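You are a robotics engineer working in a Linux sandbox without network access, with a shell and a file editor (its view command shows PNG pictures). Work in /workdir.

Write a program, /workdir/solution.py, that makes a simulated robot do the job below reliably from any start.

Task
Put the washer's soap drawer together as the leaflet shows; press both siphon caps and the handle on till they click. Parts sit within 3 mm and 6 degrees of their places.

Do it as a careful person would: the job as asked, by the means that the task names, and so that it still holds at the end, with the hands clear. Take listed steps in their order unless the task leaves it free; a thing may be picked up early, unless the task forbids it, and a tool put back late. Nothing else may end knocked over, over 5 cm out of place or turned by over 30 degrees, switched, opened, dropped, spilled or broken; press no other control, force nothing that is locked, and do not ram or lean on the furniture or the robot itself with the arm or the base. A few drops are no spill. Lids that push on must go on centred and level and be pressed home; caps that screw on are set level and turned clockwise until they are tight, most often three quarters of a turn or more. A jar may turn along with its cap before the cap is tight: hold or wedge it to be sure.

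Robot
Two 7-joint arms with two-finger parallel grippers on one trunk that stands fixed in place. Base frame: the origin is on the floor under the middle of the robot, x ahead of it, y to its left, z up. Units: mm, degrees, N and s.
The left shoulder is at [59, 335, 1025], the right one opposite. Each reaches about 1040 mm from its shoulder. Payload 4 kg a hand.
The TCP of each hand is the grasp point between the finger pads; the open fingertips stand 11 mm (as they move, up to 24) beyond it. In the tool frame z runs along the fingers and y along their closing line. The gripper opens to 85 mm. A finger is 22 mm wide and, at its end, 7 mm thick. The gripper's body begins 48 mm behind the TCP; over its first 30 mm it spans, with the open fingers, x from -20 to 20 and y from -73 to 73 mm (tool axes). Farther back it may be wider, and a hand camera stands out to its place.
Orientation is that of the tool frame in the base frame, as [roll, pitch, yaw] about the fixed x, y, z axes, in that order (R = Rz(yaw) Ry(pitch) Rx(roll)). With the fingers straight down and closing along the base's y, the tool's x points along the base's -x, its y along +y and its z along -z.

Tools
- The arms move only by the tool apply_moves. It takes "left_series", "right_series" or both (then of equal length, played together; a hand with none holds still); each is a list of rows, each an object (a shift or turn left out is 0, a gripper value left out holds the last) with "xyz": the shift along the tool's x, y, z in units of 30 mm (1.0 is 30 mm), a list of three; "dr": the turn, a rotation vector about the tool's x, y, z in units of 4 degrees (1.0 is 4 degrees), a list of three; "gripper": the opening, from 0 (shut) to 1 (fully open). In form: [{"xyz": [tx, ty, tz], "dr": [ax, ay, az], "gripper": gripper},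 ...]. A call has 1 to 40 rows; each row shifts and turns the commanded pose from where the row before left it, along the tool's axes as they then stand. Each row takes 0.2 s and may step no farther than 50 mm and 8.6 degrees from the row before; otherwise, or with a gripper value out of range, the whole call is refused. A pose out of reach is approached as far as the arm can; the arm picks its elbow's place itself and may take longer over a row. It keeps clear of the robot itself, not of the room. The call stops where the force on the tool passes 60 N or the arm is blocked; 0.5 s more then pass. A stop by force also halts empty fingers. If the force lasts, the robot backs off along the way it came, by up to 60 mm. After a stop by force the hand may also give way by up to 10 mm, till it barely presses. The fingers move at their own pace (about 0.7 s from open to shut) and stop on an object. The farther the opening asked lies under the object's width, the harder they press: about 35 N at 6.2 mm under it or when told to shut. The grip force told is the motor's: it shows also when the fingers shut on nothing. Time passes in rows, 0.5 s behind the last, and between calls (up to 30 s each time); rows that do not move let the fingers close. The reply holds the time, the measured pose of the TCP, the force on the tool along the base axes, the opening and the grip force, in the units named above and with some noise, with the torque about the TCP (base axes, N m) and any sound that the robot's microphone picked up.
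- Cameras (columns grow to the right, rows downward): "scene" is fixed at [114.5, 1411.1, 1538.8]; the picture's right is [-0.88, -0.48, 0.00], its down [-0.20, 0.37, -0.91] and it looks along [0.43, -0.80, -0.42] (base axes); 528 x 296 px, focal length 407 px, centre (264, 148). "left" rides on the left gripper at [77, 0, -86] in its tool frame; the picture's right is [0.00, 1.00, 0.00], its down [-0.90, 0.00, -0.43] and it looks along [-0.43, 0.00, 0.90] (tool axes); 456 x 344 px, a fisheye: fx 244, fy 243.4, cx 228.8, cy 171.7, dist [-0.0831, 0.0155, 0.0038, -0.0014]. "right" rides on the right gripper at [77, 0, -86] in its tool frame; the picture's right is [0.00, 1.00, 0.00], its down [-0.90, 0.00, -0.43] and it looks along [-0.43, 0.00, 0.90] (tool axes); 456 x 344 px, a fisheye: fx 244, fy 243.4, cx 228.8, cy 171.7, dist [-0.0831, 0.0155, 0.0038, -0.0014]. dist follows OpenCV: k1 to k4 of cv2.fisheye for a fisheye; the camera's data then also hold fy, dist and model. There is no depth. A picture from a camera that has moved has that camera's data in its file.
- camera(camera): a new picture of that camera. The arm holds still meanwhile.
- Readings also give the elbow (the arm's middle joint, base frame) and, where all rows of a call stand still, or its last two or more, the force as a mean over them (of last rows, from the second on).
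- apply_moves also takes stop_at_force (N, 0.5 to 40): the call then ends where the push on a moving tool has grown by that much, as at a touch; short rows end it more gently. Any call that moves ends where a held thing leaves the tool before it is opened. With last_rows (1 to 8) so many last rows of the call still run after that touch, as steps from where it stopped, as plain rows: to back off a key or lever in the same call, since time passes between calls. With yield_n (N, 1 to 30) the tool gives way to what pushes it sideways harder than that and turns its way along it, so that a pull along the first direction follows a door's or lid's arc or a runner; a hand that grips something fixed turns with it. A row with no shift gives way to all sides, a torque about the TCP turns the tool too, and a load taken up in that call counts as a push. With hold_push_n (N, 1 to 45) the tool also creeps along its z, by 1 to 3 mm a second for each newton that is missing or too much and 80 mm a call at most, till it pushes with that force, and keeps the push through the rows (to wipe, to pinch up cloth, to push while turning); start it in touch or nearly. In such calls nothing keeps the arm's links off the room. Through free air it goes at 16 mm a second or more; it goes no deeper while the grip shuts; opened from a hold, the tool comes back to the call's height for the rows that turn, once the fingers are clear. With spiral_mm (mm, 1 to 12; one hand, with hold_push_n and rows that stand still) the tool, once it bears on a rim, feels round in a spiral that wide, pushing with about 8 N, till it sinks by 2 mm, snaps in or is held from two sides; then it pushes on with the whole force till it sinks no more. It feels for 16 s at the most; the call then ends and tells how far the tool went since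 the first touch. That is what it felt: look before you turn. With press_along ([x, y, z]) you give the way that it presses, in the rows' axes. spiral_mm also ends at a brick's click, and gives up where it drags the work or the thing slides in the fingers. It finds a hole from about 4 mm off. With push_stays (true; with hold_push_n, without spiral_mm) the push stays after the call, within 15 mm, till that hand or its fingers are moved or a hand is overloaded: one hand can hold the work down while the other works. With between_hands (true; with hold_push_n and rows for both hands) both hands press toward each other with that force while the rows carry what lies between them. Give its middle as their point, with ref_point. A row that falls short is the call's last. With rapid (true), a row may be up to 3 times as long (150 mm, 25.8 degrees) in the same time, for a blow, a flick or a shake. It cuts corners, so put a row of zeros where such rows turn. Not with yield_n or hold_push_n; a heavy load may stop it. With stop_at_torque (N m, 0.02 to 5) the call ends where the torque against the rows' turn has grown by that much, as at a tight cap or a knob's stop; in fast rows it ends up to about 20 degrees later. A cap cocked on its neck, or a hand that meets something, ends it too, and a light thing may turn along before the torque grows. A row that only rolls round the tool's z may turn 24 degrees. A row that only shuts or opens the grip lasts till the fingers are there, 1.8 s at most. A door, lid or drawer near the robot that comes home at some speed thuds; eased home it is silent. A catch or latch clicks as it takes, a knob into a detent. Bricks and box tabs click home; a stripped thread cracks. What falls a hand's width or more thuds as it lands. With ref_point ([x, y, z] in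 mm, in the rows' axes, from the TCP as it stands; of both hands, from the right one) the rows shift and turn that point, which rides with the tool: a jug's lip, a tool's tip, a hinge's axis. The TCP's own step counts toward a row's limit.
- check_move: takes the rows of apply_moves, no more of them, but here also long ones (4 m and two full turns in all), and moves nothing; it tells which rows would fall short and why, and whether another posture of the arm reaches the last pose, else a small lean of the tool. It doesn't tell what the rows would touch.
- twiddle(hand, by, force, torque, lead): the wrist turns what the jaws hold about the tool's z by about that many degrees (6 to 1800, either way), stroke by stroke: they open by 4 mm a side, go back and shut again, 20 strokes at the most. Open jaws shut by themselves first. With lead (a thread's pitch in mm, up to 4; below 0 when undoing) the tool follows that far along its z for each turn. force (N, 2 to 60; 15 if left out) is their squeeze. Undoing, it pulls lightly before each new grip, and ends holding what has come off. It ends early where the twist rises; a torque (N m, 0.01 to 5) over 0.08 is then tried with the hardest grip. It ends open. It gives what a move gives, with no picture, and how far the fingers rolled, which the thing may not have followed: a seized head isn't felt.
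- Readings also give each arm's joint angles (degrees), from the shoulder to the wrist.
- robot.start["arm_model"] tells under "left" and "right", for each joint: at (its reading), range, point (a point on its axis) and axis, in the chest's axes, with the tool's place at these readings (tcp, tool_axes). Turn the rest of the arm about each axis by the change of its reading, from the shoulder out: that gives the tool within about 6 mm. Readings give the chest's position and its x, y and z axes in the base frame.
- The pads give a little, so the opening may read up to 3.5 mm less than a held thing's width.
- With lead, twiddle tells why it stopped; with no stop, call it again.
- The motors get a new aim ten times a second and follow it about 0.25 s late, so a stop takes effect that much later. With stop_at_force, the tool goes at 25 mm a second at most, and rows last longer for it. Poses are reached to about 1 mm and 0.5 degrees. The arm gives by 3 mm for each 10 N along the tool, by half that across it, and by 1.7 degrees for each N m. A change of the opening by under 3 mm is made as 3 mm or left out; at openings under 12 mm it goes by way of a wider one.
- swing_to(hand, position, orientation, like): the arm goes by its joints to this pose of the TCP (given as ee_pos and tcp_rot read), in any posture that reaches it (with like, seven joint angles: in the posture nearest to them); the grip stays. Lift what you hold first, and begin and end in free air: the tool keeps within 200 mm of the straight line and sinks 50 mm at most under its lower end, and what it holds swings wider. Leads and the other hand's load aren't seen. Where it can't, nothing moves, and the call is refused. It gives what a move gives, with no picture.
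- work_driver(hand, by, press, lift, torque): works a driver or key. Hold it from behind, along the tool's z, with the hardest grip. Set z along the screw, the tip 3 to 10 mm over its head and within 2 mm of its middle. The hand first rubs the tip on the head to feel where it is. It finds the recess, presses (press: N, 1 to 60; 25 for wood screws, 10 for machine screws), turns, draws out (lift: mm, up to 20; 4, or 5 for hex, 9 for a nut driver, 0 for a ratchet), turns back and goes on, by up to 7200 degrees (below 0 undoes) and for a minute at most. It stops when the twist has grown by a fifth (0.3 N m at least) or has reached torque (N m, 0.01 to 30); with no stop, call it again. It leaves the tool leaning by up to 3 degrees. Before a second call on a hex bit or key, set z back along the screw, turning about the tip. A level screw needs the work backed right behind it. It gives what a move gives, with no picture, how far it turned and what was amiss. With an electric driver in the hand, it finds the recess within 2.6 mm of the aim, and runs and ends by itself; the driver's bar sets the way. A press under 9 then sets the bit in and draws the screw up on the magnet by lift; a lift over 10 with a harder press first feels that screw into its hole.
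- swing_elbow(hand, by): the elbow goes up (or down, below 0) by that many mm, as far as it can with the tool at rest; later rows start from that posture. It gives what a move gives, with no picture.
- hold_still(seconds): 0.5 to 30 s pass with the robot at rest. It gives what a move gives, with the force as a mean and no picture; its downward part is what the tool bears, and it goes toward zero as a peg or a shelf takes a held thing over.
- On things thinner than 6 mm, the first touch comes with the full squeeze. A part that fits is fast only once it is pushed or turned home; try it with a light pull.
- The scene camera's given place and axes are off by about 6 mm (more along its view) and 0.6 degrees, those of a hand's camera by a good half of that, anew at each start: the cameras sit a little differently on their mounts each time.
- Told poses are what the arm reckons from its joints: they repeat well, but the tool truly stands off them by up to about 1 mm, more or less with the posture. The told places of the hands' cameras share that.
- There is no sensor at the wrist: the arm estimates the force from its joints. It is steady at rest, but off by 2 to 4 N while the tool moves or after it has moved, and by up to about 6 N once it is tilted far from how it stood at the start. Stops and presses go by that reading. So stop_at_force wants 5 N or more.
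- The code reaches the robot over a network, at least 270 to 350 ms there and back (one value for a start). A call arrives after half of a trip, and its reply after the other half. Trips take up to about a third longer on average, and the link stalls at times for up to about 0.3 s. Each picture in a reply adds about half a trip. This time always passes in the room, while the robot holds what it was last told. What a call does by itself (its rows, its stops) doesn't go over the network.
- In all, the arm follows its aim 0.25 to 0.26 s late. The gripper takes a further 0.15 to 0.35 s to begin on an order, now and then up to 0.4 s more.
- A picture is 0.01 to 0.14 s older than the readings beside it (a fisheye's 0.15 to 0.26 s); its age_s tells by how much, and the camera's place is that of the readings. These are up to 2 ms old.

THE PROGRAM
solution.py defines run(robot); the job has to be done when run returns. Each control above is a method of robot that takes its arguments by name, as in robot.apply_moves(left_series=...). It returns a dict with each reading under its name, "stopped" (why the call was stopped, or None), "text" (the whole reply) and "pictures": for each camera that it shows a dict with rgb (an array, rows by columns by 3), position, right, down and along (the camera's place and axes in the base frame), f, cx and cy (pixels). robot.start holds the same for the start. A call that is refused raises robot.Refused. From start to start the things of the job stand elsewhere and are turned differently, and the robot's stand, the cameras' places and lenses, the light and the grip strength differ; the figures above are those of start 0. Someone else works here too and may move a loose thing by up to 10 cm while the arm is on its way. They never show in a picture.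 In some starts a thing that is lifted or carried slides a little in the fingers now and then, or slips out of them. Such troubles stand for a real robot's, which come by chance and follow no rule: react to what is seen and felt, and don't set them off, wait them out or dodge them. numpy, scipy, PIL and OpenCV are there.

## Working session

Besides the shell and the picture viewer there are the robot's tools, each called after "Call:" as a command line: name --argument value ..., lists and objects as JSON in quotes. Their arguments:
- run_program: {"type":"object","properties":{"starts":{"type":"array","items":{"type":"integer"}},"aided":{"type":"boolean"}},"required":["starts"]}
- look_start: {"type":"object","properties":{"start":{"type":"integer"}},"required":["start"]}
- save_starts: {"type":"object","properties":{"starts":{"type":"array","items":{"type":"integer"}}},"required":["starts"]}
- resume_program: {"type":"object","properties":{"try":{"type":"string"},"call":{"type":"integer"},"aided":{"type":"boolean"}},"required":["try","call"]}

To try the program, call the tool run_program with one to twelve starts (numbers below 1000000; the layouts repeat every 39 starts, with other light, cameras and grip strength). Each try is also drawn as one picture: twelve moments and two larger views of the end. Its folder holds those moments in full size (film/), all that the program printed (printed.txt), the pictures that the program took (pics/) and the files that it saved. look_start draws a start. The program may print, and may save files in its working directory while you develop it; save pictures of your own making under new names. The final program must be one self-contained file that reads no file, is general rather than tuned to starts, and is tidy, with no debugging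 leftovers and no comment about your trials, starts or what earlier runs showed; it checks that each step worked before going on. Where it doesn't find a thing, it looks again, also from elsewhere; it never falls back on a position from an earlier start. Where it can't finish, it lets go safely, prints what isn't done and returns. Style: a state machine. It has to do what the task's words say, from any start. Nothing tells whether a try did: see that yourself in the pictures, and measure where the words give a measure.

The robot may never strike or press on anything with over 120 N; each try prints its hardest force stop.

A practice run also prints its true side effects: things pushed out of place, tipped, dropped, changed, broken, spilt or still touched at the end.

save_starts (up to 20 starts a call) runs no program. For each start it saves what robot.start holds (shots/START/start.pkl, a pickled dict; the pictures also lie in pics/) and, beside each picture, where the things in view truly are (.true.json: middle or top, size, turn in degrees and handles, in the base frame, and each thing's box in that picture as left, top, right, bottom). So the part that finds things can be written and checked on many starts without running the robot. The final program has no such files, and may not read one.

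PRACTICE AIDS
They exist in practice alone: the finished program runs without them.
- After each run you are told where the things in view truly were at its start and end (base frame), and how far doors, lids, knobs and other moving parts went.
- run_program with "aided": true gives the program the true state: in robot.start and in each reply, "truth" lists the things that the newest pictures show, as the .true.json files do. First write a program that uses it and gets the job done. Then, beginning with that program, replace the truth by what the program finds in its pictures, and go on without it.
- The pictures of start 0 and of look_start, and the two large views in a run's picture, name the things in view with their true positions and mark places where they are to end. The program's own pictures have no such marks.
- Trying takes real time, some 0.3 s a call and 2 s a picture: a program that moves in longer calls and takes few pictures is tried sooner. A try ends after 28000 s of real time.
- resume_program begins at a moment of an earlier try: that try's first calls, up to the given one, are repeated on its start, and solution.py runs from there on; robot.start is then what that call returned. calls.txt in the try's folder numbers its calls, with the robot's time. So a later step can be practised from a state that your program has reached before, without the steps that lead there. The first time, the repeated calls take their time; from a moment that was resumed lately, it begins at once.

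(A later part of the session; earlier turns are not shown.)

```bash
cd /workdir/dev; f(){ sed -n "/== aim .handle/,/== done/p" ../runs/$1/log.txt | sed 's/head pan, tilt: \[[^]]*\]\( | \)\?//; s/\.0\([],]\)/\1/g; s/{.stop_at_force.: \([0-9]*\)}/s\1/; s/   call//; s/the force on the tool changed by as much as was asked.*/FORCE/' | cut -c1-200; }; for s in 45 49 51; do grep "views=9[0-9] \|views=11[4-9] " ../runs/042_start$s/log.txt | cut -c1-60 | tr '\n' ';' | cut -c1-700; echo; done; f 042_start45; f 042_start51
```

```text
== done [handle] t=1097 cpu=183 views=90 call=445;== choose_part [handle] t=1097 cpu=183 views=90 call=445;== inspect [handle] t=1097 cpu=183 views=90 call=445;== choose_part [handle] t=1121 cpu=189 views=92 call=454;== find [sieve] t=1121 cpu=189 views=92 call=454;== size_up [sieve] t=1134 cpu=191 views=93 call=457;== choose_grip [sieve] t=1134 cpu=192 views=93 call=457;== shove [sieve] t=1134 cpu=193 views=93 call=457;== choose_part [sieve] t=1161 cpu=193 views=93 call=469;== find [sieve] t=1161 cpu=193 views=93 call=469;== look_round [sieve] t=1165 cpu=194 views=94 call=472;== size_up [sieve] t=1197 cpu=211 views=97 call=482;== done [sieve] t=1197 cpu=214 views=97 call=482;== choose_part 

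== fit [gel flap] t=1210 cpu=205 views=90 call=498;== release [gel flap] t=1226 cpu=205 views=90 call=502;== check [gel flap] t=1234 cpu=205 views=90 call=506;== done [gel flap] t=1234 cpu=208 views=92 call=508;== choose_part [gel flap] t=1234 cpu=208 views=92 call=508;== find [softener cover] t=1234 cpu=208 views=92 call=508;== size_up [softener cover] t=1257 cpu=211 views=94 call=519;== choose_grip [softener cover] t=1257 cpu=211 views=94 call;== reach [softener cover] t=1257 cpu=211 views=94 call=519;== take [softener cover] t=1273 cpu=212 views=95 call=525;== aim [softener cover] t=1283 cpu=212 views=95 call=530;== fit [softener cover] t=1302 cpu=216 views=97 call=537;== release [softene

== take [handle] t=1144 cpu=190 views=90 call=464;== aim [handle] t=1155 cpu=190 views=90 call=469;== fit [handle] t=1185 cpu=200 views=94 call=481;== press [handle] t=1195 cpu=200 views=94 call=484;== release [handle] t=1200 cpu=200 views=94 call=487;== check [handle] t=1208 cpu=200 views=94 call=491;== done [handle] t=1208 cpu=201 views=96 call=493;== choose_part [handle] t=1208 cpu=201 views=96 call=493;== inspect [handle] t=1208 cpu=201 views=96 call=493;== choose_part [handle] t=1228 cpu=206 views=98 call=501;== find [sieve] t=1228 cpu=206 views=98 call=501;== size_up [sieve] t=1240 cpu=209 views=99 call=504;== choose_grip [sieve] t=1240 cpu=210 views=99 call=504;== shove [sieve] t=1240

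== aim [handle] t=1042 cpu=173 views=84 call=419
  gauge handle 0.67 moved [-0.1, 0.1, 0.1, 1.7, 0.3, 0.8] to place [0.1, 1.4, 18.2, 2.4, 0, 0.5] shell [0, -0.2, -0, -0, -0, -0.3] [-0.4, 0.1, -0.1] [84, 85, 86, 87]
== fit [handle] t=1074 cpu=181 views=88 call=433
 l 3  F [-0, 2, -0] open 14.0 30.1 [1, 1, 11.8, -0.7, -0.1, -0.3] 
 l 3  F [-1, 0, -0] open 14.0 29.6 [-0.6, 0.3, 12.8, -0.7, -0.1, 0.2] 
 l 7 s12 F [-1, 2, -2] open 14.0 29.7 [-0.2, 0.2, 4.8, -0.7, -0.1, 0.2] 
 l 4 s14 F [-0, 5, -1] open 14.0 29.6 [-0, 0.4, 1.4, -0.4, -0.1, 0.3] 
== press [handle] t=1086 cpu=181 views=88 call=437
 l 3  F [-0, 6, -1] open 14.0 29.8 [-0.2, 0.7, 0.1, 0, 0.2, 0.3] heard: snap
 l 3  F [-1, 1, -2] open 14.0 30.1 [-0.2, 0.7, 0.1, 0.1, 0.3, 0.3] 
== release [handle] t=1089 cpu=181 views=88 call=439
== check [handle] t=1097 cpu=181 views=88 call=443
  gauge handle 0.82 moved [0.8, -0.1, -0.7, -1.3, 0.6, -0.3] to place [-0.1, -0.3, 0.1, -0.7, 0.1, -0.3] shell [-0.2, 0.6, -0, -0, 0, -0] [-0.6, 0.2, 0.4] [88, 89]
== done [handle] t=1097 cpu=183 views=90 call=445
== aim [handle] t=1155 cpu=190 views=90 call=469
  gauge handle 0.78 moved [-0.1, -0.3, 0, 1.4, -0.1, -0.6] to place [-0.7, 0.1, 17.9, 1.6, 0.3, -0.5] shell [-0.3, -0.3, 0.7, 0.1, 0, 0.2] [0.7, -0.5, 0.5] [90, 91, 92, 93]
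== fit [handle] t=1185 cpu=200 views=94 call=481
 l 3  F [-0, 1, 1] open 13.9 31.7 [-0.2, 0.2, 12.2, -1.1, 0.3, -0.1] 
 l 7 s12 F [1, 2, 1] open 13.9 32.0 [0.2, 0.3, 4.9, -1.1, 0.3, -0.1] 
 l 4 s14 F [1, 6, 2] open 13.9 31.6 [0.2, 0.4, 1.2, -0.8, 0.1, 0] 
== press [handle] t=1195 cpu=200 views=94 call=484
 l 3  F [1, 8, 2] open 13.9 31.5 [0, 0.4, 0.8, -0.6, 0.1, -0.1] 
 l 3  F [0, 11, 3] open 13.9 31.8 [0, -0, -0.1, -0.2, -0, 0] heard: snap
 l 3  F [1, 2, 0] open 13.9 31.3 [-0.1, 0.1, 0.3, -0.2, -0, 0] 
== release [handle] t=1200 cpu=200 views=94 call=487
== check [handle] t=1208 cpu=200 views=94 call=491
  gauge handle 0.83 moved [0.2, -0.4, 1.1, -1.6, -0, 0.1] to place [0.1, -0.1, -0, -0.9, 0.1, 0.2] shell [-0, 0.3, -0.1, -0, -0, 0.1] [0.2, -0.4, 0.6] [94, 95]
== done [handle] t=1208 cpu=201 views=96 call=493
```

```bash
cd /workdir; ls; ls src dev; wc -l src/*; cat tmp/h0 | tail -30
```

```text
dev
pics
runs
shots
solution.py
src
src_v1
start0
tmp
tools_view.py
dev:
base.py
build.py
cal.pkl
cal4.pkl
dims.py
e.py
e1.py
e2.py
e3.py
ed.py
f1.py
fitlib.py
fk.py
kit.pkl
lg
mounts.pkl
offline.py
ortho.py
pv.pkl
resume.py
sheet.py
sl
sol.py
t1.py
t_board.py
t_cache.py
t_cal.py
t_col.py
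t_cover.py
t_crop.py
t_d1.py
t_find.py
t_handle.py
t_lay.py
t_merit.py
t_pads.py
t_pads2.py
t_pads3.py
t_pads4.py
t_pads5.py
t_pads6.py
t_pads7.py
t_plan.py
t_post.py
t_rand.py
t_route.py
t_s.py
t_sh.py
t_shell.py
t_shove.py
t_syn.py
trace.py
vis.py
x_collect.py
x_drag.py
x_h1.py
x_h2.py
x_jit.py
x_miss.py
x_prof.py
x_stop.py
x_t.py
x_under.py

src:
10_head.py
20_shapes.py
30_vision.py
40_arm.py
50_parts.py
60_bench.py
70_plans.py
80_job.py
   102 src/10_head.py
   266 src/20_shapes.py
   298 src/30_vision.py
   196 src/40_arm.py
   325 src/50_parts.py
   475 src/60_bench.py
   211 src/70_plans.py
   345 src/80_job.py
  2218 total
022_start0 12 True [ 92. 363.   1.] [0.7 1.  1.5] [0.0, 0.57, 0.57, 0.45, 0.3, 0.47, 0.45, 0.46, 0.49, 0.46, 0.46, 0.49, 0.5] 13
022_start0 122 True [ 92. 363.   1.] [-0.2  1.1  0. ] [0.0, 0.61, 0.6, 0.45, 0.46, 0.44, 0.44, 0.64, 0.32, 0.4, 0.47, 0.31, 0.43] 14
022_start12 12 True [ 14. 220.   8.] [0.3 0.9 0. ] [0.0, 0.85, 0.85, 0.84, 0.85, 0.56, 0.56] 10
022_start12 116 True [ 56. 128.  12.] [0.3 1.8 1. ] [0.0, 0.51, 0.62, 0.6, 0.49, 0.42, 0.65, 0.64, 0.67, 0.65, 0.65, 0.56, 0.53] 23
```

```bash
cd /workdir; cat src/80_job*
```

```text
# ------------------------------------------------------------------ the job

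CLOSE_LOOK, MOST_SETBACKS, MOST_MOVES = 175.0, 10, 14


class Job:
    """The state machine: each state is a method that returns the next one."""

    def __init__(self, robot):
        self.bench = Bench(robot)
        self.part = self.plan = self.arm = None
        self.views, self.surveyed, self.inspected = [], False, False
        self.moves = self.misses = self.fumbles = 0

    def run(self):
        state = self.find_board
        while state:
            try:
                state = state()
            except (Trouble, self.bench.robot.Refused) as trouble:
                print(f"{state.__name__}: {trouble}")
                self.bench.unrest += 1
                state = self.recover if self.bench.unrest < MOST_SETBACKS + 6 else None
        missing = [part.name for part in self.bench.parts if not part.fitted]
        print("Not done: " + ", ".join(missing) if missing else "The drawer is put together.")

    @property
    def due(self):
        """The part that comes next in the leaflet."""
        return next((part for part in self.bench.parts if not part.fitted), None)

    @property
    def worn_out(self):
        return self.bench.unrest >= MOST_SETBACKS or self.moves > MOST_MOVES

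    # ---- finding the kit

    def find_board(self):
        bench = self.bench
        for arm in bench.arms if bench.unrest else ():
            arm.move([shift(0, 30 * arm.side, 20) @ arm.aim @ turn(Z, 15)])
        self.views += [bench.look(arm) for arm in bench.arms]
        board = find_board(self.views)
        if board is None:
            raise Trouble("the board is not in sight")
        bench.lay_out(board)
        bench.shell.pose, bench.leaflet.pose = board @ SHELL_STANDS, board @ shift(y=-40) @ LEAFLET_STANDS
        return self.survey

    def survey(self):
        bench, views = self.bench, self.bench.tour()
        bench.find_kit(self.views + views)
        self.views, self.surveyed = views, True
        for part in bench.parts:
            part.pose = None if part.rack is None else bench.board.pose @ part.rack
        return self.take_stock

    def search(self):
        self.views = self.bench.tour()
        self.bench.follow_shell(self.views)
        return self.take_stock

    def take_stock(self):
        """Finds the loose parts; the big ones, and those whose place is known, go first."""
        loose = [part for part in self.bench.parts if not part.fitted]
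        for part in sorted(loose, key=lambda part: (isinstance(part, Handle) or part.pose is None, -len(part.shape.hull))):
            Search(self.bench, part, self.views).spot()
        if self.due.pose is None:
            raise Trouble(f"the {self.due.name} is nowhere to be seen")
        return self.choose_part

    # ---- taking a part

    def choose_part(self):
        """The part that is due, or one that lies in its way."""
        if self.worn_out or self.due is None:
            return self.finish if self.worn_out or self.inspected else self.inspect
        if self.due.pose is None:
            return self.search
        self.part = self.bench.blocker(self.due) or self.due
        self.moves += 1
        return self.find

    def find(self):
        bench, part = self.bench, self.part
        self.views = [bench.look_at(part.marks(), wishes, CLOSE_LOOK, subject=part) for wishes in part.sides()]
        return self.size_up if Search(bench, part, self.views).confirm() else self.look_round

    def look_round(self):
        """Looks from three more sides round the spot where the part should have been."""
        bench, part, spot = self.bench, self.part, self.part.middle
        points = spot + np.array(list(itertools.product((-35, 0, 35), (-35, 0, 35), (0,))))
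        self.views += [bench.look_at(points, [heading(azimuth, 60)], 205, subject=part) for azimuth in (180, 70, -70)]
        found = Search(bench, part, self.views).spot()
        return self.size_up if found and np.linalg.norm(part.middle - spot) < 50 else self.choose_part

    def size_up(self):
        """Decides what the part needs; one that has clicked on is not pulled at."""
        bench, part = self.bench, self.part
        if part is not self.due and part is not bench.blocker(self.due):
            return self.choose_part
        if isinstance(part, Cap) and not part.orient(self.views, bench.things(part)):
            ends = [part.pose[:3, 2] * side + 0.8 * Z for side in (-1, 1)]
            self.views += [bench.look_at(part.marks(), [end], CLOSE_LOOK, subject=part) for end in ends if end[2] > 0]
            if not part.orient(self.views, bench.things(part)) and part.down[2] < -0.8:
                raise Trouble("it is not plain which end of the cap is open")
        if part.miss()[0] < 30:
            bench.follow_shell(self.views)
            if part.clicked and not part.engaged():
                return self.search
        if part.engaged() and not (part.clicked and part.in_place()):
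            return self.press_home
        return self.done if part.in_place() else self.choose_grip

    def choose_grip(self):
        planner = Planner(self.bench, self.part)
        self.plan = planner.best() if self.part is self.due else next(planner.shifts(), None)
        if self.plan is None or self.misses > 1:
            self.plan, self.misses = planner.shove() or self.plan, 0
        if self.plan is None:
            raise Trouble(f"there is no way to take the {self.part.name}")
        self.fumbles = 0
        return self.reach if self.plan.grip.width else self.shove

    def shove(self):
        """Pushes a part that the fingers cannot get round out into the open."""
        part, arm = self.part, self.plan.arm
        self.come_behind(self.plan)
        way = unit(self.plan.place[:3, 3] - part.pose[:3, 3])
        arm.follow([pose(PUSHING_GAP * way) @ self.plan.place @ self.plan.grip.hold], step=4, stop_at_force=12)
        part.pose = pose(-PUSHING_GAP * way) @ arm.tool @ inverse(self.plan.grip.hold)
        arm.follow([pose(-PUSHING_GAP * way) @ arm.tool], step=4)
        self.bench.let_go(arm, 0, above(arm.aim, APPROACH))
        return self.choose_part

    def come_behind(self, plan):
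        """Brings the shut fingers down behind the part."""
        arm, ready = plan.arm, self.part.pose @ plan.grip.hold
        arm.set_fingers(0)
        self.bench.travel(arm, above(ready, APPROACH))
        arm.trim(above(ready, APPROACH - 15))
        arm.way_back = above(ready, APPROACH)
        if arm.follow([ready], step=5, stop_at_force=10) and apart(arm.tool, ready)[0] > 3:
            raise Trouble(f"the fingers met something on the way to the {self.part.name}")

    def reach(self):
        """Brings the open fingers over the part and makes sure that it is still there."""
        bench, part, arm, grip = self.bench, self.part, self.plan.arm, self.plan.grip
        arm.open_round(grip.width, self.plan.gap)
        bench.travel(arm, above(part.pose @ grip.hold, APPROACH))
        view, before = bench.look(arm), part.pose
        if not Search(bench, part, [view]).bears_out():
            raise Trouble(f"the {part.name} is not where it was")
        Search(bench, part, self.views + [view]).refine(before)
        return self.take

    def take(self):
        bench, part, arm, grip = self.bench, self.part, self.plan.arm, self.plan.grip
        grasp = part.pose @ grip.hold
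        arm.trim(above(grasp, APPROACH - 15))
        self.misses += 1
        self.close_on(grasp, above(grasp, APPROACH))
        self.misses = 0
        others = bench.obstacles(part)
        height = next((height for height in (25, 45, 70) if bench.room(arm, above(grasp, height), others) > 4), 90)
        if arm.follow([above(grasp, height)], step=5, stop_at_force=min(11 + 2 * bench.unrest, 20)):
            arm.follow([grasp], step=3, stop_at_force=10)
            bench.let_go(arm, 2, above(grasp, APPROACH))
            raise Trouble(f"the {part.name} does not come free")
        return self.carry_on

    def close_on(self, grasp, way_back):
        part, plan, arm = self.part, self.plan, self.plan.arm
        arm.way_back = way_back
        if arm.follow([grasp], step=5, stop_at_force=10):
            raise Trouble(f"the fingers met something on the way to the {part.name}")
        arm.grasp(part, plan.grip.width)
        twin = inverse(part.place) @ plan.place if plan.final else np.eye(4)
        arm.load, arm.hold, arm.way_back, self.arm = part, twin @ plan.grip.hold, None, arm

    def carry_on(self):
        return self.aim if self.plan.final else self.pass_on if self.plan.onward else self.set_down

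    def set_down(self):
        bench, arm = self.bench, self.arm
        down = self.plan.place @ arm.hold
        bench.travel(arm, shift(z=25) @ down)
        arm.trim(shift(z=12) @ down)
        arm.follow([shift(z=-0.5) @ down], step=2, stop_at_force=7)
        bench.let_go(arm, FINGER_GAP, above(arm.aim, APPROACH))
        return self.choose_part

    def pass_on(self):
        """Holds the part out to the other hand, which takes it as it is needed."""
        bench, part, giver, onward = self.bench, self.part, self.arm, self.plan.onward
        taker, hold, plan = onward.arm, onward.grip.hold, self.plan
        bench.travel(giver, plan.place @ giver.hold)
        taker.open_round(onward.grip.width, onward.gap)
        bench.travel(taker, part.pose @ hold @ shift(z=-STAND_OFF))
        bench.gauge_load(giver, [bench.look(arm) for arm in bench.arms])
        way_back = part.pose @ hold @ shift(z=-STAND_OFF)
        taker.trim(part.pose @ hold @ shift(z=-30))
        self.plan = onward
        try:
            self.close_on(part.pose @ hold, way_back)
        except Trouble:
            self.plan = plan
            raise
        bench.let_go(giver, FINGER_GAP, giver.aim @ shift(z=-STAND_OFF))
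        return self.aim

    # ---- putting it in

    def aim(self):
        """Holds the part just before its place and measures how it sits in the fingers."""
        bench, part, arm = self.bench, self.part, self.arm
        bench.travel(arm, part.place @ shift(z=6) @ part.entry_path()[0] @ arm.hold)
        marks = np.vstack([part.marks(25), carry(part.place @ part.entry_path()[-1] @ inverse(part.pose), part.marks(8))])
        views = [bench.look_at(marks, wishes, CLOSE_LOOK, subject=part) for wishes in part.sides_for_aiming()]
        views.append(bench.look(arm))
        bench.follow_shell(views)
        bench.gauge_load(arm, views)
        return self.fit

    def height(self):
        """How far the held part still has to go."""
        return offset(self.part.place, self.part.pose)[2]

    def fit(self):
        part, arm, steps = self.part, self.arm, self.part.entry_path()
        path, clicks = [part.place @ step @ part.guided(arm.hold) for step in steps + [shift(z=-0.5)]], arm.clicks
        arm.trim(path[0])
        stopped = arm.follow(path[1:-1], step=1.5, turn_step=1.5, stop_at_force=12)
        if not stopped and self.height() < steps[-1][2, 3] + 2.5:
            arm.follow(path[-1:], step=3, stop_at_force=14)
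        if isinstance(part, Cap) and self.height() > steps[-1][2, 3] + 1:
            arm.push(-Z, 12, self.height() - steps[-1][2, 3] + 2)
        if part.clicks and self.height() > steps[-1][2, 3] + 1:
            arm.feel_round(-part.place[:3, 2])
        part.clicked = part.clicks and arm.clicks > clicks
        if not part.clicked and self.height() > (steps[-1][2, 3] + 1 if part.clicks else 2.8):
            return self.back_out
        return self.press if part.clicks and not part.clicked else self.release

    def press(self):
        """A part that has not clicked is only let go if it will stay where it is."""
        part, spare = self.part, 3.5 + max(self.bench.shell_shift[1], 0)
        part.clicked = self.arm.push(-part.place[:3, 2], part.hardest_push, self.height() + spare)
        return self.release if part.clicked or part.down[2] < -0.9 else self.back_out

    def back_out(self):
        part, arm = self.part, self.arm
        arm.follow([pose(part.place[:3, 2] * (part.entry_path()[0][2, 3] - self.height())) @ arm.tool], step=4)
        raise Trouble(f"the {part.name} does not go in")

    def release(self):
        """Lets go; a part that went in past its place has pushed the shell along."""
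        bench, part, arm, clicks = self.bench, self.part, self.arm, self.arm.clicks
        bench.put_shell(pose(min(self.height() + 1, 0) * part.place[:3, 2] * (1, 1, 0)) @ bench.shell.pose, bench.shell.pose, part)
        room = finger_room(bench, part, part.place, self.plan.grip._replace(hold=arm.hold), 0)
        bench.let_go(arm, np.clip(room - 1, part.least_gap, FINGER_GAP), pose(5 * part.place[:3, 2]) @ above(arm.aim, APPROACH))
        part.clicked = part.clicked and arm.clicks >= clicks
        return self.check

    def press_home(self):
        """Pushes a part that has not clicked with the shut fingers."""
        bench, part = self.bench, self.part
        plan = Planner(bench, part).prod()
        if plan is None:
            raise Trouble(f"there is no way to push the {part.name}")
        self.come_behind(plan)
        ready = plan.arm.aim
        plan.arm.push(-part.place[:3, 2], part.hardest_push, 20)
        part.clicked = True
        plan.arm.follow([ready], step=5)
        bench.let_go(plan.arm, 0, plan.arm.way_back)
        return self.check

    def check(self):
        bench, part = self.bench, self.part
        views = [bench.look(arm) for arm in bench.arms]
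        bench.follow_shell(views)
        part.pose = part.place
        if bench.gauge(part, views, play(2, 3)) < 0.5 or not part.in_place():
            raise Trouble(f"the {part.name} is not seen in its place")
        return self.done if part.clicks == part.clicked else self.press_home

    def done(self):
        self.part.fitted = True
        self.bench.unrest = self.moves = 0
        return self.choose_part

    def inspect(self):
        """Looks the whole drawer over; a part that has been moved from its place is due again."""
        bench, self.inspected = self.bench, True
        views = [bench.look_at(bench.patch(*DRAWER_TOP), [heading(azimuth, 65)], 230) for azimuth in (90, -90)]
        bench.follow_shell(views)
        for part in bench.parts:
            part.fitted = part.clicked or Search(bench, part, views).bears_out()
        return self.choose_part

    # ---- setbacks and the end

    def recover(self):
        """Frees the hands; a part that is still held is tried again a few times before it is laid aside."""
        bench, self.arm = self.bench, None
        if not self.surveyed:
            return None if self.worn_out else self.find_board if bench.board.pose is None else self.survey
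        for arm in bench.arms:
            if arm.load and arm.holding():
                self.arm = arm
            else:
                if arm.load:
                    arm.load.pose = bench.ground(arm.load).settle(arm.load.shape, [arm.load.pose])[0]
                bench.let_go(arm, 2, arm.way_back)
        if self.arm is None:
            return self.choose_part
        self.fumbles += 1
        if bench.unrest > MOST_SETBACKS + 2:
            return self.lower
        return self.lay_aside if self.worn_out or self.fumbles > 4 else self.carry_on

    def lay_aside(self):
        part, arm = self.part, self.arm
        places = [pose(spot - part.middle) @ part.pose for spot, _ in Planner(self.bench, part).free_spots()] + [part.pose]
        places = self.bench.ground(part).settle(part.shape, places)
        costs = ease(arm, places[:-1] @ arm.hold, steepest=100)
        self.plan = self.plan._replace(place=places[np.argmin(np.r_[costs, 1e6])], final=False, onward=None)
        return self.set_down

    def lower(self):
        """The last resort for a part that can be carried nowhere: straight down till it rests."""
        bench, part, arm = self.bench, self.part, self.arm
        rest = bench.ground(part).settle(part.shape, [part.pose])[0]
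        arm.follow([shift(z=-0.5) @ rest @ arm.hold], step=5, stop_at_force=7)
        bench.let_go(arm, FINGER_GAP, above(arm.aim, APPROACH))
        return self.finish

    def finish(self):
        for arm in self.bench.arms:
            self.bench.park(arm)


def run(robot):
    Job(robot).run()
```

```bash
cd /workdir; cat src/60_bench.py
```

```text
# ------------------------------------------------------------------ the work place

GAZES = unit(np.array([(across, up, 1) for across in (0, -0.35, 0.35) for up in (-0.1, -0.4)]) @ EYE[:3, :3].T)
STANCES = np.array([turn(heading(azimuth), tilt) @ turn(Z, yaw) @ turn(Y, 180)
                    for tilt in (0, 12, 24, 36, 46, 56) for azimuth in range(0, 360, 30 if tilt else 360)
                    for yaw in range(0, 360, 15)])
WIDE_BERTH = 21.0
DRAWER_TOP = (*SHELL_STANDS[:2, 3], RIM, 70, 120)
GROUND_SIZE = (TABLE.high - TABLE.low)[:2].astype(int)


@lru_cache(maxsize=60)
def tops(shape, place):
    """The squares of the ground's map that a shape at a place (as bytes) stands over, and its height there."""
    body, eye = Body(shape, np.frombuffer(place).reshape(4, 4)), 1e6 * Z
    flat = np.clip(carry(body.pose, shape.hull)[:, :2], 0, GROUND_SIZE - 1).astype(int)
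    window = tuple(slice(low, high + 1) for low, high in zip(flat.min(0), flat.max(0)))
    rays = unit(np.moveaxis(np.mgrid[window + (slice(1),)], 0, -1) - eye)[:, :, 0]
    return window, eye[2] + body.entry(eye, rays.reshape(-1, 3)).reshape(rays.shape[:2]) * rays[..., 2]


class Ground:
    """The height of all that stands on the table, for each square millimetre: what a loose part rests on."""

    def __init__(self, board, bodies):
        self.frame = board @ pose(TABLE.low * (1, 1, 0))
        heights = np.full(GROUND_SIZE, TABLE.high[2], np.float32)
        for body in bodies:
            window, top = tops(body.shape, (inverse(self.frame) @ body.pose).tobytes())
            heights[window] = np.maximum(heights[window], top)
        self.lean, self.fat = cv2.erode(heights, np.ones((4, 4))), cv2.dilate(heights, np.ones((7, 7)))

    def level(self, points):
        """Its greatest height, in the base frame, under these points."""
        squares = np.clip(np.round(carry(inverse(self.frame), points)[..., :2]).astype(int), 0, GROUND_SIZE - 1)
        return self.fat[squares[..., 0], squares[..., 1]].max() + self.frame[2, 3]

    def lifts(self, shape, poses):
        """How far each pose of a shape would have to rise to rest on it, at the least and at the most."""
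        local, points = inverse(self.frame) @ poses, np.vstack([shape.creases[0][::3], shape.skin[0][::17]])
        points = points @ local[:, :3, :3].transpose(0, 2, 1) + local[:, None, :3, 3]
        x, y = np.clip(np.round(points[..., :2]).astype(int), 0, GROUND_SIZE - 1).transpose(2, 0, 1)
        return [(heights[x, y] - points[..., 2]).max(1) for heights in (self.lean, self.fat)]

    def misfit(self, shape, poses):
        """How far each pose is sunk into it (above 0) or floats over it (below 0)."""
        return np.clip(0, *self.lifts(shape, poses))

    def settle(self, shape, poses):
        poses = np.array(poses)
        poses[:, 2, 3] += self.lifts(shape, poses)[0]
        return poses


def cheapest_first(choices, surcharge, most):
    """Yields choices, given as (cost, ...), by their whole cost.  The surcharge, which is None for
    a choice that will not do, is slow to work out; that is done for the likeliest few only."""
    priced = []
    for index in np.argsort([choice[0] for choice in choices]):
        cost, *choice = choices[index]
        while priced and priced[0][0] <= cost:
            yield choices[heapq.heappop(priced)[1]][1:]
        extra = surcharge(*choice)
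        if extra is not None:
            heapq.heappush(priced, (cost + extra, index))
            most -= 1
        if most == 0:
            break
    yield from (choices[index][1:] for _, index in sorted(priced))


class Bench:
    """What is known of the work place, and how the hands get about in it."""

    def __init__(self, robot):
        self.robot, self.readings = robot, dict(robot.start)
        self.arms = [Arm(robot, name, self.readings) for name in ("left", "right")]
        self.board, self.table, self.racks = Body(BOARD, None), Body(TABLE, None), Body(RACKS, None, "black")
        self.shell, self.leaflet = Body(SHELL, None, "grey"), Body(LEAFLET, None, "any")
        self.surrounds, self.parts = Body(SURROUNDS, None), kit(self.shell)
        self.unrest, self.random = 0, np.random.default_rng(0)

    def lay_out(self, board):
        self.board.pose = self.table.pose = self.racks.pose = self.surrounds.pose = board

    def on_board(self, x, y, z=0.0):
        return carry(self.board.pose, (x, y, z))

    def things(self, *but):
        """Everything whose place is known, but for these."""
        bodies = [self.board, self.table, self.racks, self.shell, self.leaflet] + self.parts
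        return [body for body in bodies if body.pose is not None and body not in but]

    def obstacles(self, *but):
        return self.things(*but) + [self.surrounds]

    def other(self, arm):
        return self.arms[arm is self.arms[0]]

    def view(self, reply, arm):
        return View(reply["pictures"][arm.name], arm, arm.tool, [arm.hand] + self.other(arm).limbs)

    def look(self, arm):
        self.readings.update(self.robot.camera(camera=arm.name))
        return self.view(self.readings, arm)

    def room(self, arm, tool, bodies, enough=WIDE_BERTH):
        """How far the hand, with what it holds or the space between its fingers, would be from these bodies."""
        held = carry(inverse(arm.hold), arm.load.shape.hull) if arm.load else JAWS.hull
        return clearance(carry(tool, np.vstack([arm.hand.shape.hull[::3], held[::2]])), bodies, enough)

    def crowded(self, arm, tool, margin=0.0):
        """Whether an arm would come too near the other one at a tool pose."""
        other = self.other(arm)
        return (cdist(arm.bones(tool), other.bones(other.aim)).min() < 135 + margin
                or self.room(arm, tool, other.limbs, 31 + margin) < 30 + margin)

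    def clear_above(self, arm, tool):
        """The lowest pose over a tool pose that gives everything a wide berth, and the room that it has."""
        poses = [shift(z=height) @ tool for height in range(0, 121, 15)]
        rooms = [self.room(arm, raised, self.obstacles(arm.load)) for raised in poses]
        return poses[np.argmax(rooms)], max(rooms)

    def detours(self, arm, start, end, chances):
        """The corners of ways between two poses: straight, over the top, and some that are drawn by lot.
        For a hand that holds a part, those that stay over the board come first."""
        ways = [[]]
        for rise, share, aside in itertools.product((0, 30, 65, 110, 170), (0, 0.6), (0 * X, -0.8 * X, 1.5 * arm.side * Y)):
            level = max(start[2, 3], end[2, 3]) + rise
            if (rise or not aside.any()) and (chances or not share):
                ways.append([pose(aside * rise + (level - tool[2, 3]) * Z) @ righted(tool, share) for tool in (start, end)])
        for _ in range(chances):
            ways.append([pose(self.random.normal((-30, 50 * arm.side, 50), 50))
                         @ righted(tool @ shift(z=-self.random.uniform(0, 70)), self.random.random()) for tool in (start, end)])

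        def overhang(corners):
            places = np.abs(carry(inverse(self.board.pose), [tool[:3, 3] for tool in corners + [start, end]]))[:, :2]
            return np.max(places - BOARD.high[:2] + 25, initial=0)

        return sorted(ways, key=overhang) if arm.load else ways

    def routes(self, arm, goal, alone, chances):
        """Clear ways from where the tool is to a pose in free air."""
        (start, first_room), (end, last_room) = self.clear_above(arm, arm.aim), self.clear_above(arm, goal)
        bodies, needed = self.obstacles(arm.load), min(first_room, last_room) - 3
        least_slack = min(arm.slack([start, end]).min(), 0) - 5
        for corners in self.detours(arm, start, end, chances):
            poses = arm.sweep([start] + corners + [end])
            if arm.slack(poses).min() > least_slack and all(
                    self.room(arm, tool, bodies) > needed and (alone or not self.crowded(arm, tool, -15))
                    for tool in poses[::2] + poses[1::2]):
                yield blend(arm.aim, start, 15) + [start] + poses + [end] + blend(end, goal, 15)

    def go(self, arm, goal, chances=0, first=True):
        """Takes the tool to a pose in free air, if it can; if it goes first, a free hand makes way for it."""
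        self.unwind(arm)
        other = self.other(arm)
        first = first and not other.load
        for poses in itertools.islice(self.routes(arm, goal, first, chances), 2 + chances // 10):
            if first and any(self.crowded(arm, tool, 40) for tool in poses[::-1]):
                self.park(other)
            if arm.can_follow(poses):
                arm.move(poses)
                return True
        return False

    def travel(self, arm, goal):
        if not self.go(arm, goal, 60):
            self.swing_away(arm)
            if not self.go(arm, goal, 60):
                raise Trouble(f"there is no clear way for the {arm.name} hand")

    def parking_places(self, arm):
        """Where a hand may wait, the best place first; with a part in it, that is over the board."""
        spots = [self.on_board(0, 190 * arm.side, 230)] if arm.load else []
        spots.append((420, 550 * arm.side, self.board.pose[2, 3] + 280))
        return [shift(z=rise) @ pose(spot) @ turn(Z, 150 * arm.side) @ turn(Y, 180) for spot in spots for rise in (0, 90, 180)]

    def park(self, arm):
        place = self.parking_places(arm)[0]
        if apart(arm.aim, place)[0] > 20 and not self.go(arm, place, 60, False) and not self.swing_away(arm):
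            raise Trouble(f"the {arm.name} hand cannot make way")

    def swing_away(self, arm):
        """Goes up high, and from there by the joints to a parking place; tells whether there was a way."""
        if arm.load and not self.other(arm).load:
            self.park(self.other(arm))
        places = self.parking_places(arm)
        arm.follow([shift(z=max(places[0][2, 3] - 20 - arm.aim[2, 3], 0)) @ arm.aim], step=20)
        return any(arm.swing(place) for place in places)

    def unwind(self, arm):
        """Brings an arm that has strayed from its usual posture back to it."""
        if arm.flipped:
            self.swing_away(arm)
        arm.raise_elbow()

    def let_go(self, arm, gap, way_back):
        """Opens the fingers a little, draws them off what they stand round, and opens them wide above it."""
        arm.load, arm.way_back = None, way_back
        if way_back is not None:
            arm.open_round(arm.opening, gap)
            arm.move([way_back], step=12)
            arm.way_back = None
        if arm.opening < FULL_OPENING - 3:
            arm.follow([shift(z=max(self.board.pose[2, 3] + 125 - arm.aim[2, 3], 0)) @ arm.aim])
            arm.set_fingers(FULL_OPENING)

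    def blocker(self, part):
        """A loose part that lies where this one has to go, or None."""
        way = np.vstack([carry(part.place @ step, part.shape.hull) for step in [np.eye(4)] + part.entry_path()])
        loose = [other for other in self.parts if other is not part and not other.fitted and other.pose is not None]
        return next((other for other in loose if clearance(way, [other], 5.0) < 4), None)

    def vantages(self, arms, points, wishes, distance, subject):
        """Arms and tool poses that show the points from about one of the wished-for sides, the best first."""
        busy = [body for arm in self.arms if arm.load for body in arm.limbs]
        crowd = cKDTree(np.vstack([carry(body.pose, body.shape.hull[::5]) for body in busy + [self.shell]]))
        choices = []
        for arm, (rank, gaze), extra in itertools.product(arms, enumerate(GAZES), (0, 35, 70, 110)):
            toward = -STANCES[:, :3, :3] @ gaze
            off_wish = np.degrees(np.arccos(np.clip((toward @ unit(np.array(wishes)).T).max(1), -1, 1)))
            tools, toward, off_wish = STANCES[off_wish < 35], toward[off_wish < 35], off_wish[off_wish < 35]
            tools[:, :3, 3] = points.mean(0) + toward * (distance + extra) - tools[:, :3, :3] @ EYE[:3, 3]
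            slack, twist = arm.slack(tools), arm.posture(tools).twist
            costs = (off_wish + 5 * min(rank, 2) + 0.25 * extra + 15 * (1 + tools[:, 2, 2]) + 0.5 * np.maximum(15 - slack, 0)
                     + 0.03 * arm.trespass(tools) + 0.03 * np.abs(twist - arm.posture(arm.aim).twist)
                     + 0.01 * np.linalg.norm(tools[:, :3, 3] - arm.aim[:3, 3], axis=1))
            hands = arm.hand.shape.hull[::60] @ tools[:, :3, :3].transpose(0, 2, 1) + tools[:, None, :3, 3]
            usable = ((slack > 2) & (hands[..., 2].min(1) > self.board.pose[2, 3] + 25)
                      & np.isinf(crowd.query(hands, distance_upper_bound=32)[0]).all(1))
            choices += [(cost, arm, tool) for cost, tool in zip(costs[usable], tools[usable])]

        def hidden(arm, tool):
            if self.room(arm, tool, self.obstacles()) < WIDE_BERTH or busy and self.crowded(arm, tool):
                return None
            blinds = self.things(subject) + busy + [Body(arm.hand.shape, tool)]
            return 90 * (1 - in_sight(carry(tool, EYE[:3, 3]), points, blinds).mean())

        return cheapest_first(choices, hidden, 150)

    def look_at(self, points, wishes, distance, arms=None, subject=None):
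        """A picture of the points; after setbacks it is taken from another side."""
        free = arms or [arm for arm in self.arms if not arm.load]
        wishes = carry(turn(Z, min(self.unrest, 3) * self.random.uniform(-15, 15)), wishes)
        for arm, tool in itertools.islice(self.vantages(free, points, wishes, distance, subject), 12):
            if self.go(arm, tool):
                return self.look(arm)
        raise Trouble("there is no place to look from")

    def patch(self, x, y, z, half_x, half_y, count=5):
        """Points spread over a level patch above the board."""
        steps = np.linspace(-1, 1, count)
        return carry(self.board.pose, [(x + i * half_x, y + j * half_y, z) for i in steps for j in steps])

    def tour(self):
        """Pictures of the whole table."""
        return [self.look_at(self.patch(*patch), [wish], distance, [arm]) for arm in self.arms[::-1]
                for patch, wish, distance in (((10, arm.side * 270, 0, 120, 80), heading(-90 * arm.side, 85), 310),
                                              ((10, arm.side * 330, 0, 120, 50), heading(90 * arm.side, 62), 290),
                                              ((0, arm.side * 20, RIM, 110, 110), Z, 240),
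                                              (DRAWER_TOP, heading(90 * arm.side, 52), 230),
                                              (DRAWER_TOP, heading(180, 55), 210))]

    # ---- measuring things

    def find_kit(self, views):
        """Sets the cameras' places and colours, and the places of the board, the shell and the leaflet."""
        pads = Body(OPEN_PADS, np.eye(4))
        pad_views = [view_of_pads([view for view in views if view.arm is arm]) for arm in self.arms]
        for view in pad_views:
            find_mount(view, pads)
        fit_edges([silhouette(view, "wood") for view in views], {self.board: play(15, (0.01, 0.01, 3))},
                  [], [self.shell], reaches=(24, 18, 12, 8, 6, 4))
        self.shell.pose = self.board.pose @ SHELL_STANDS
        fit_edges(views + pad_views, {self.shell: play(3, (0.01, 0.01, 1))}, [pads],
                  reaches=(6, 5, 4, 3, 2, 2, 1.5, 1.5), mounts=True)
        if support(views, self.shell, [])[0] < 0.62:
            raise Trouble("the drawer's shell is not plain to see")
        self.lay_out(self.shell.pose @ inverse(SHELL_STANDS))
        for view in views:
            view.casts.clear()
        floor = self.patch(*SHELL_STANDS[:2, 3], FLOOR + 0.5, 55, 100, 12)
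        for arm in self.arms:
            tones = np.vstack([sample(view.rgb, view.project(floor)[None])[0][view.sees(floor, [self.shell])]
                               for view in views if view.arm is arm])
            tint = tones[np.argsort(tones.sum(1))[:len(tones) // 3]].mean(0)
            arm.white = tint / tint.mean() * np.median(tones)
        places = [self.board.pose @ shift(x, y) @ LEAFLET_STANDS for x in (0, 7) for y in range(-140, 100, 4)]
        self.leaflet.pose = max(places, key=lambda place: support(views, Body(SHEET, place), [self.shell])[0])

    def ground(self, *but):
        return Ground(self.board.pose, self.things(self.table, *but))

    def put_shell(self, place, was, *but):
        """Gives the shell a new place; the parts that are in it go along."""
        for part in self.parts:
            if (part.fitted or part.clicked) and part.pose is not None and part not in but:
                part.pose = place @ inverse(was) @ part.pose
        self.shell.pose = place

    def fit_shell(self, views, start, slack=play((1, 1.5, 0.5), (0.05, 0.05, 0.3)), free=()):
        """Measures the shell, with the free bodies, from a start; tells how well the pictures bear it out."""
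        free = {self.shell: slack, **dict(free)}
        self.put_shell(start, self.shell.pose, *free)
        fit_edges(views, free, [], self.things(*free), reaches=(5, 4, 3, 2, 1.5, 1.5))
        self.put_shell(self.shell.pose, start, *free)
        return support(views, self.shell, self.things(self.shell))[0]

    @property
    def shell_shift(self):
        """How the shell stands off its place in the fixture, which is open toward the front."""
        return offset(self.board.pose @ SHELL_STANDS, self.shell.pose)

    def follow_shell(self, views):
        """Measures the shell again; it may have slid in its fixture, or together with the board."""
        before = self.shell.pose
        found = [(self.fit_shell(views, before), self.shell.pose)]
        for enough, steps in ((0.85, (0,)), (0.6, (-5, 5))):
            if max(share for share, _ in found) < enough:
                found += [(self.fit_shell(views, before @ shift(x, y), play((3, 3, 0.3), (0.05, 0.05, 1))) - 0.06, self.shell.pose)
                          for x, y in itertools.product(steps, (0, -6, 6, -12, 12, 20))]
        self.fit_shell(views, max(found, key=lambda result: result[0])[1])
        if apart(before, self.shell.pose)[0] > 3:
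            x, y, _, _, _, yaw = self.shell_shift
            boards = [self.board.pose @ SHELL_STANDS @ nudge((x, along, 0, 0, 0, yaw)) @ inverse(SHELL_STANDS)
                      for along in (min(y, 0), y)]
            self.board.pose = self.racks.pose = max(
                boards, key=lambda board: support(views, Body(RACKS, board), self.things(self.racks, self.board))[0])

    def borne_out(self, part, views):
        """How well the edges in the pictures bear out a part's pose (1 at best)."""
        share, count = support(views, part, self.things(part))
        return share * min(count / 40, 1)

    def gauge(self, part, views, slack):
        """Measures a part and what it goes on in the same pictures; tells how well they bear the part out."""
        free = {part: slack} if part.base is self.shell else {part: slack, part.base: play(0.7, 0.5)}
        self.fit_shell(views, self.shell.pose, free=free)
        return self.borne_out(part, views)

    def gauge_load(self, arm, views):
        """Measures how a part sits in the fingers, in which it may have slid and swung."""
        part, others, found = arm.load, self.things(arm.load), []
        slack = play((3, 0.7, 3), (1.5, 5, 1.5), arm.tool[:3, :3])
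        for x, z, swing in sorted(itertools.product((0, -5, 5), (0, 5, -5, 10), (0, -8, 8, -16, 16)), key=np.linalg.norm):
            part.pose = arm.tool @ nudge((x, 0, z, 0, swing, 0)) @ inverse(arm.hold)
            fit_edges(views, {part: slack}, [], others, reaches=(5, 4, 3, 2, 1.5, 1.5))
            slid = apart(part.pose, arm.tool @ inverse(arm.hold))[1]
            found.append((self.borne_out(part, views) - 0.006 * slid, part.pose))
            if found[-1][0] > 0.72:
                break
        part.pose = max(found, key=lambda result: result[0])[1]
        if self.gauge(part, views, slack) < 0.5:
            raise Trouble(f"the {part.name} is not plain to see in the fingers")
        arm.hold = inverse(part.pose) @ arm.tool


class Search:
    """Looks for one part in some pictures."""

    def __init__(self, bench, part, views):
        self.bench, self.part, self.ground = bench, part, bench.ground(part)
        self.evidence = [view.evidence(part.colour, bench.table, bench.things(part)) for view in views]

    def watching(self, point):
        """The evidence of the pictures that were taken near a point and face it."""
        return [seen for seen in self.evidence if np.linalg.norm(seen.view.eye - point) < 450
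                and seen.view.sees(point[None], [])[0]]

    def patches(self):
        """The middles of the biggest patches of the part's colour on which the pictures agree."""
        grid = np.moveaxis(np.mgrid[TABLE.low[0]:TABLE.high[0]:4, TABLE.low[1]:TABLE.high[1]:4, :1], 0, -1)[:, :, 0]
        spots, size, plans = [carry(self.bench.board.pose, grid + height * Z) for height in (2, 14, 35, 60)], self.part.shape.size, []
        for level, points in enumerate(spots):
            votes = np.array([vote(seen, points) for seen in self.evidence])
            pro, contra = np.maximum(votes, 0).sum(0), np.maximum(-votes, 0).sum(0)
            plans.append(cv2.GaussianBlur(np.maximum(pro - 0.7 * contra, 0.15 * pro), (0, 0), size / 20) * (1 - level / 10))
        plans, spots = np.array(plans), np.array(spots)
        for _ in range(4):
            spot = spots[np.unravel_index(plans.argmax(), plans.shape)]
            if plans.max() > 0.03:
                yield spot
            plans[np.linalg.norm((spots - spot)[..., :2], axis=-1) < size / 2] = 0

    def merit(self, evidence, poses):
        """How well poses cover the part's colour, and rest low on what is under them."""
        shape = self.part.shape
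        right, wrong = coverage(evidence, shape, poses)
        height = (poses @ np.r_[shape.middle, 1])[:, 2] - self.bench.board.pose[2, 3]
        return right - wrong - 0.002 * height - 0.02 * np.minimum(np.abs(self.ground.misfit(shape, poses)), 15)

    def resting(self, spot, merit):
        """The best poses near a spot in which the part lies flat."""
        shape, settle = self.part.shape, partial(self.ground.settle, self.part.shape)
        steps = [(*heading(azimuth) * shape.size / 6 * far, 0, 0, yaw) for yaw in range(0, 360, 15)
                 for far, azimuth in [(0, 0)] + [(1, azimuth) for azimuth in range(0, 360, 60)]]
        for rest in self.part.rests:
            poses = settle(pose(spot) @ nudge(steps) @ rest @ pose(-shape.middle))
            first = poses[merit(poses).argmax()]
            for best in (first, turn(Z, 180, carry(first, shape.middle)) @ first):
                for spreads in ((shape.size / 9, shape.size / 9, 0, 0, 0, 14), (2, 2, 0, 5, 5, 3)):
                    best = climb(merit, best, spreads, shape.middle, settle=settle)
                yield best

    def leaning(self, spot, merit):
        """The best poses near a spot in which the part lies anyhow."""
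        shape, random = self.part.shape, np.random.default_rng(2)
        steps = np.hstack([random.normal(size=(2000, 3)) * shape.size / 12,
                           Rotation.random(2000, random_state=2).as_rotvec(degrees=True)])
        poses = self.ground.settle(shape, pose(spot) @ nudge(steps) @ pose(-shape.middle))
        spreads = np.repeat([shape.size / 12, 14], 3)
        poses = np.array([climb(merit, start, spreads, shape.middle, 5) for start in poses[np.argsort(-merit(poses))[:8]]])
        best = poses[merit(poses).argmax()]
        for axis, degrees in [(X, 0), (X, 180), (Y, 90), (Y, 180), (Y, 270), (Z, 180)]:
            yield climb(merit, best @ turn(axis, degrees, shape.middle), spreads / 2, shape.middle, 9)

    def guesses(self, way):
        """The six likeliest rough poses of the part, of which a patch gives three at the most."""
        found = []
        for spot in filter(self.watching, self.patches()):
            merit = partial(self.merit, self.watching(spot))
            found += heapq.nlargest(3, ((merit(place[None])[0], place) for place in way(spot, merit)), key=lambda guess: guess[0])
        return [place for value, place in heapq.nlargest(6, found, key=lambda guess: guess[0]) if value > 0.03]

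    def refine(self, start):
        """Fits the part from a rough pose, and tells how well the pictures bear that out (1 at best)."""
        part, others = self.part, self.bench.things(self.part)
        part.pose = start
        evidence = self.watching(part.middle)
        views = [seen.view for seen in evidence]
        if not views:
            return 0.0
        fit_edges(views, {part: play(3, 5)}, [], others, reaches=(5, 4, 3, 2))
        part.level()
        misfit = self.ground.misfit(part.shape, part.pose[None])[0]
        if abs(misfit) < 6:
            part.pose = shift(z=misfit) @ part.pose
        fit_edges(views, {part: play((2, 2, 0.25), (1, 1, 3))}, [], others, reaches=(3, 2, 1.5, 1.5))
        right, wrong = (share[0] for share in coverage(evidence, part.shape, part.pose[None]))
        agreement = (right - wrong + 0.01) / (right + wrong + 0.04)
        return self.bench.borne_out(part, views) * np.clip(agreement / 0.5, 0, 1) * (1 if abs(misfit) < 6 else 0.75)

    def bears_out(self):
        """Whether nothing in the pictures speaks against the part's being where it is thought to be."""
        part, views = self.part, [seen.view for seen in self.evidence]
        twin = Body(part.shape, part.pose)
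        others = self.bench.things(part)
        fit_edges(views, {twin: play(1.5, 1.5)}, [], others, reaches=(4, 3, 2))
        share, count = support(views, twin, others)
        right, wrong = coverage(self.evidence, part.shape, twin.pose[None])
        return (share > 0.4 or count < 25) and wrong[0] < right[0] + 0.05

    def confirm(self):
        """Whether the part lies about as it was thought to; it is then measured."""
        before = self.part.pose
        if self.refine(before) > 0.62 and apart(before, self.part.pose)[0] < 12:
            return True
        self.part.pose = before
        return False

    def spot(self):
        """Looks for the part, first where it was and where it came; its pose is None if it is not in the pictures."""
        part, found = self.part, [(0.0, None)]
        for start in (part.pose, None if part.rack is None else self.bench.board.pose @ part.rack):
            if start is not None and max(merit for merit, _ in found) < 0.7:
                found.append((self.refine(start), part.pose))
        for way in (self.resting, self.leaning):
            if max(merit for merit, _ in found) < 0.7:
                found += [(self.refine(start), part.pose) for start in self.guesses(way)]
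        merit, place = max(found, key=lambda result: result[0])
        part.pose = place if merit > 0.48 else None
        return part.pose is not None
```

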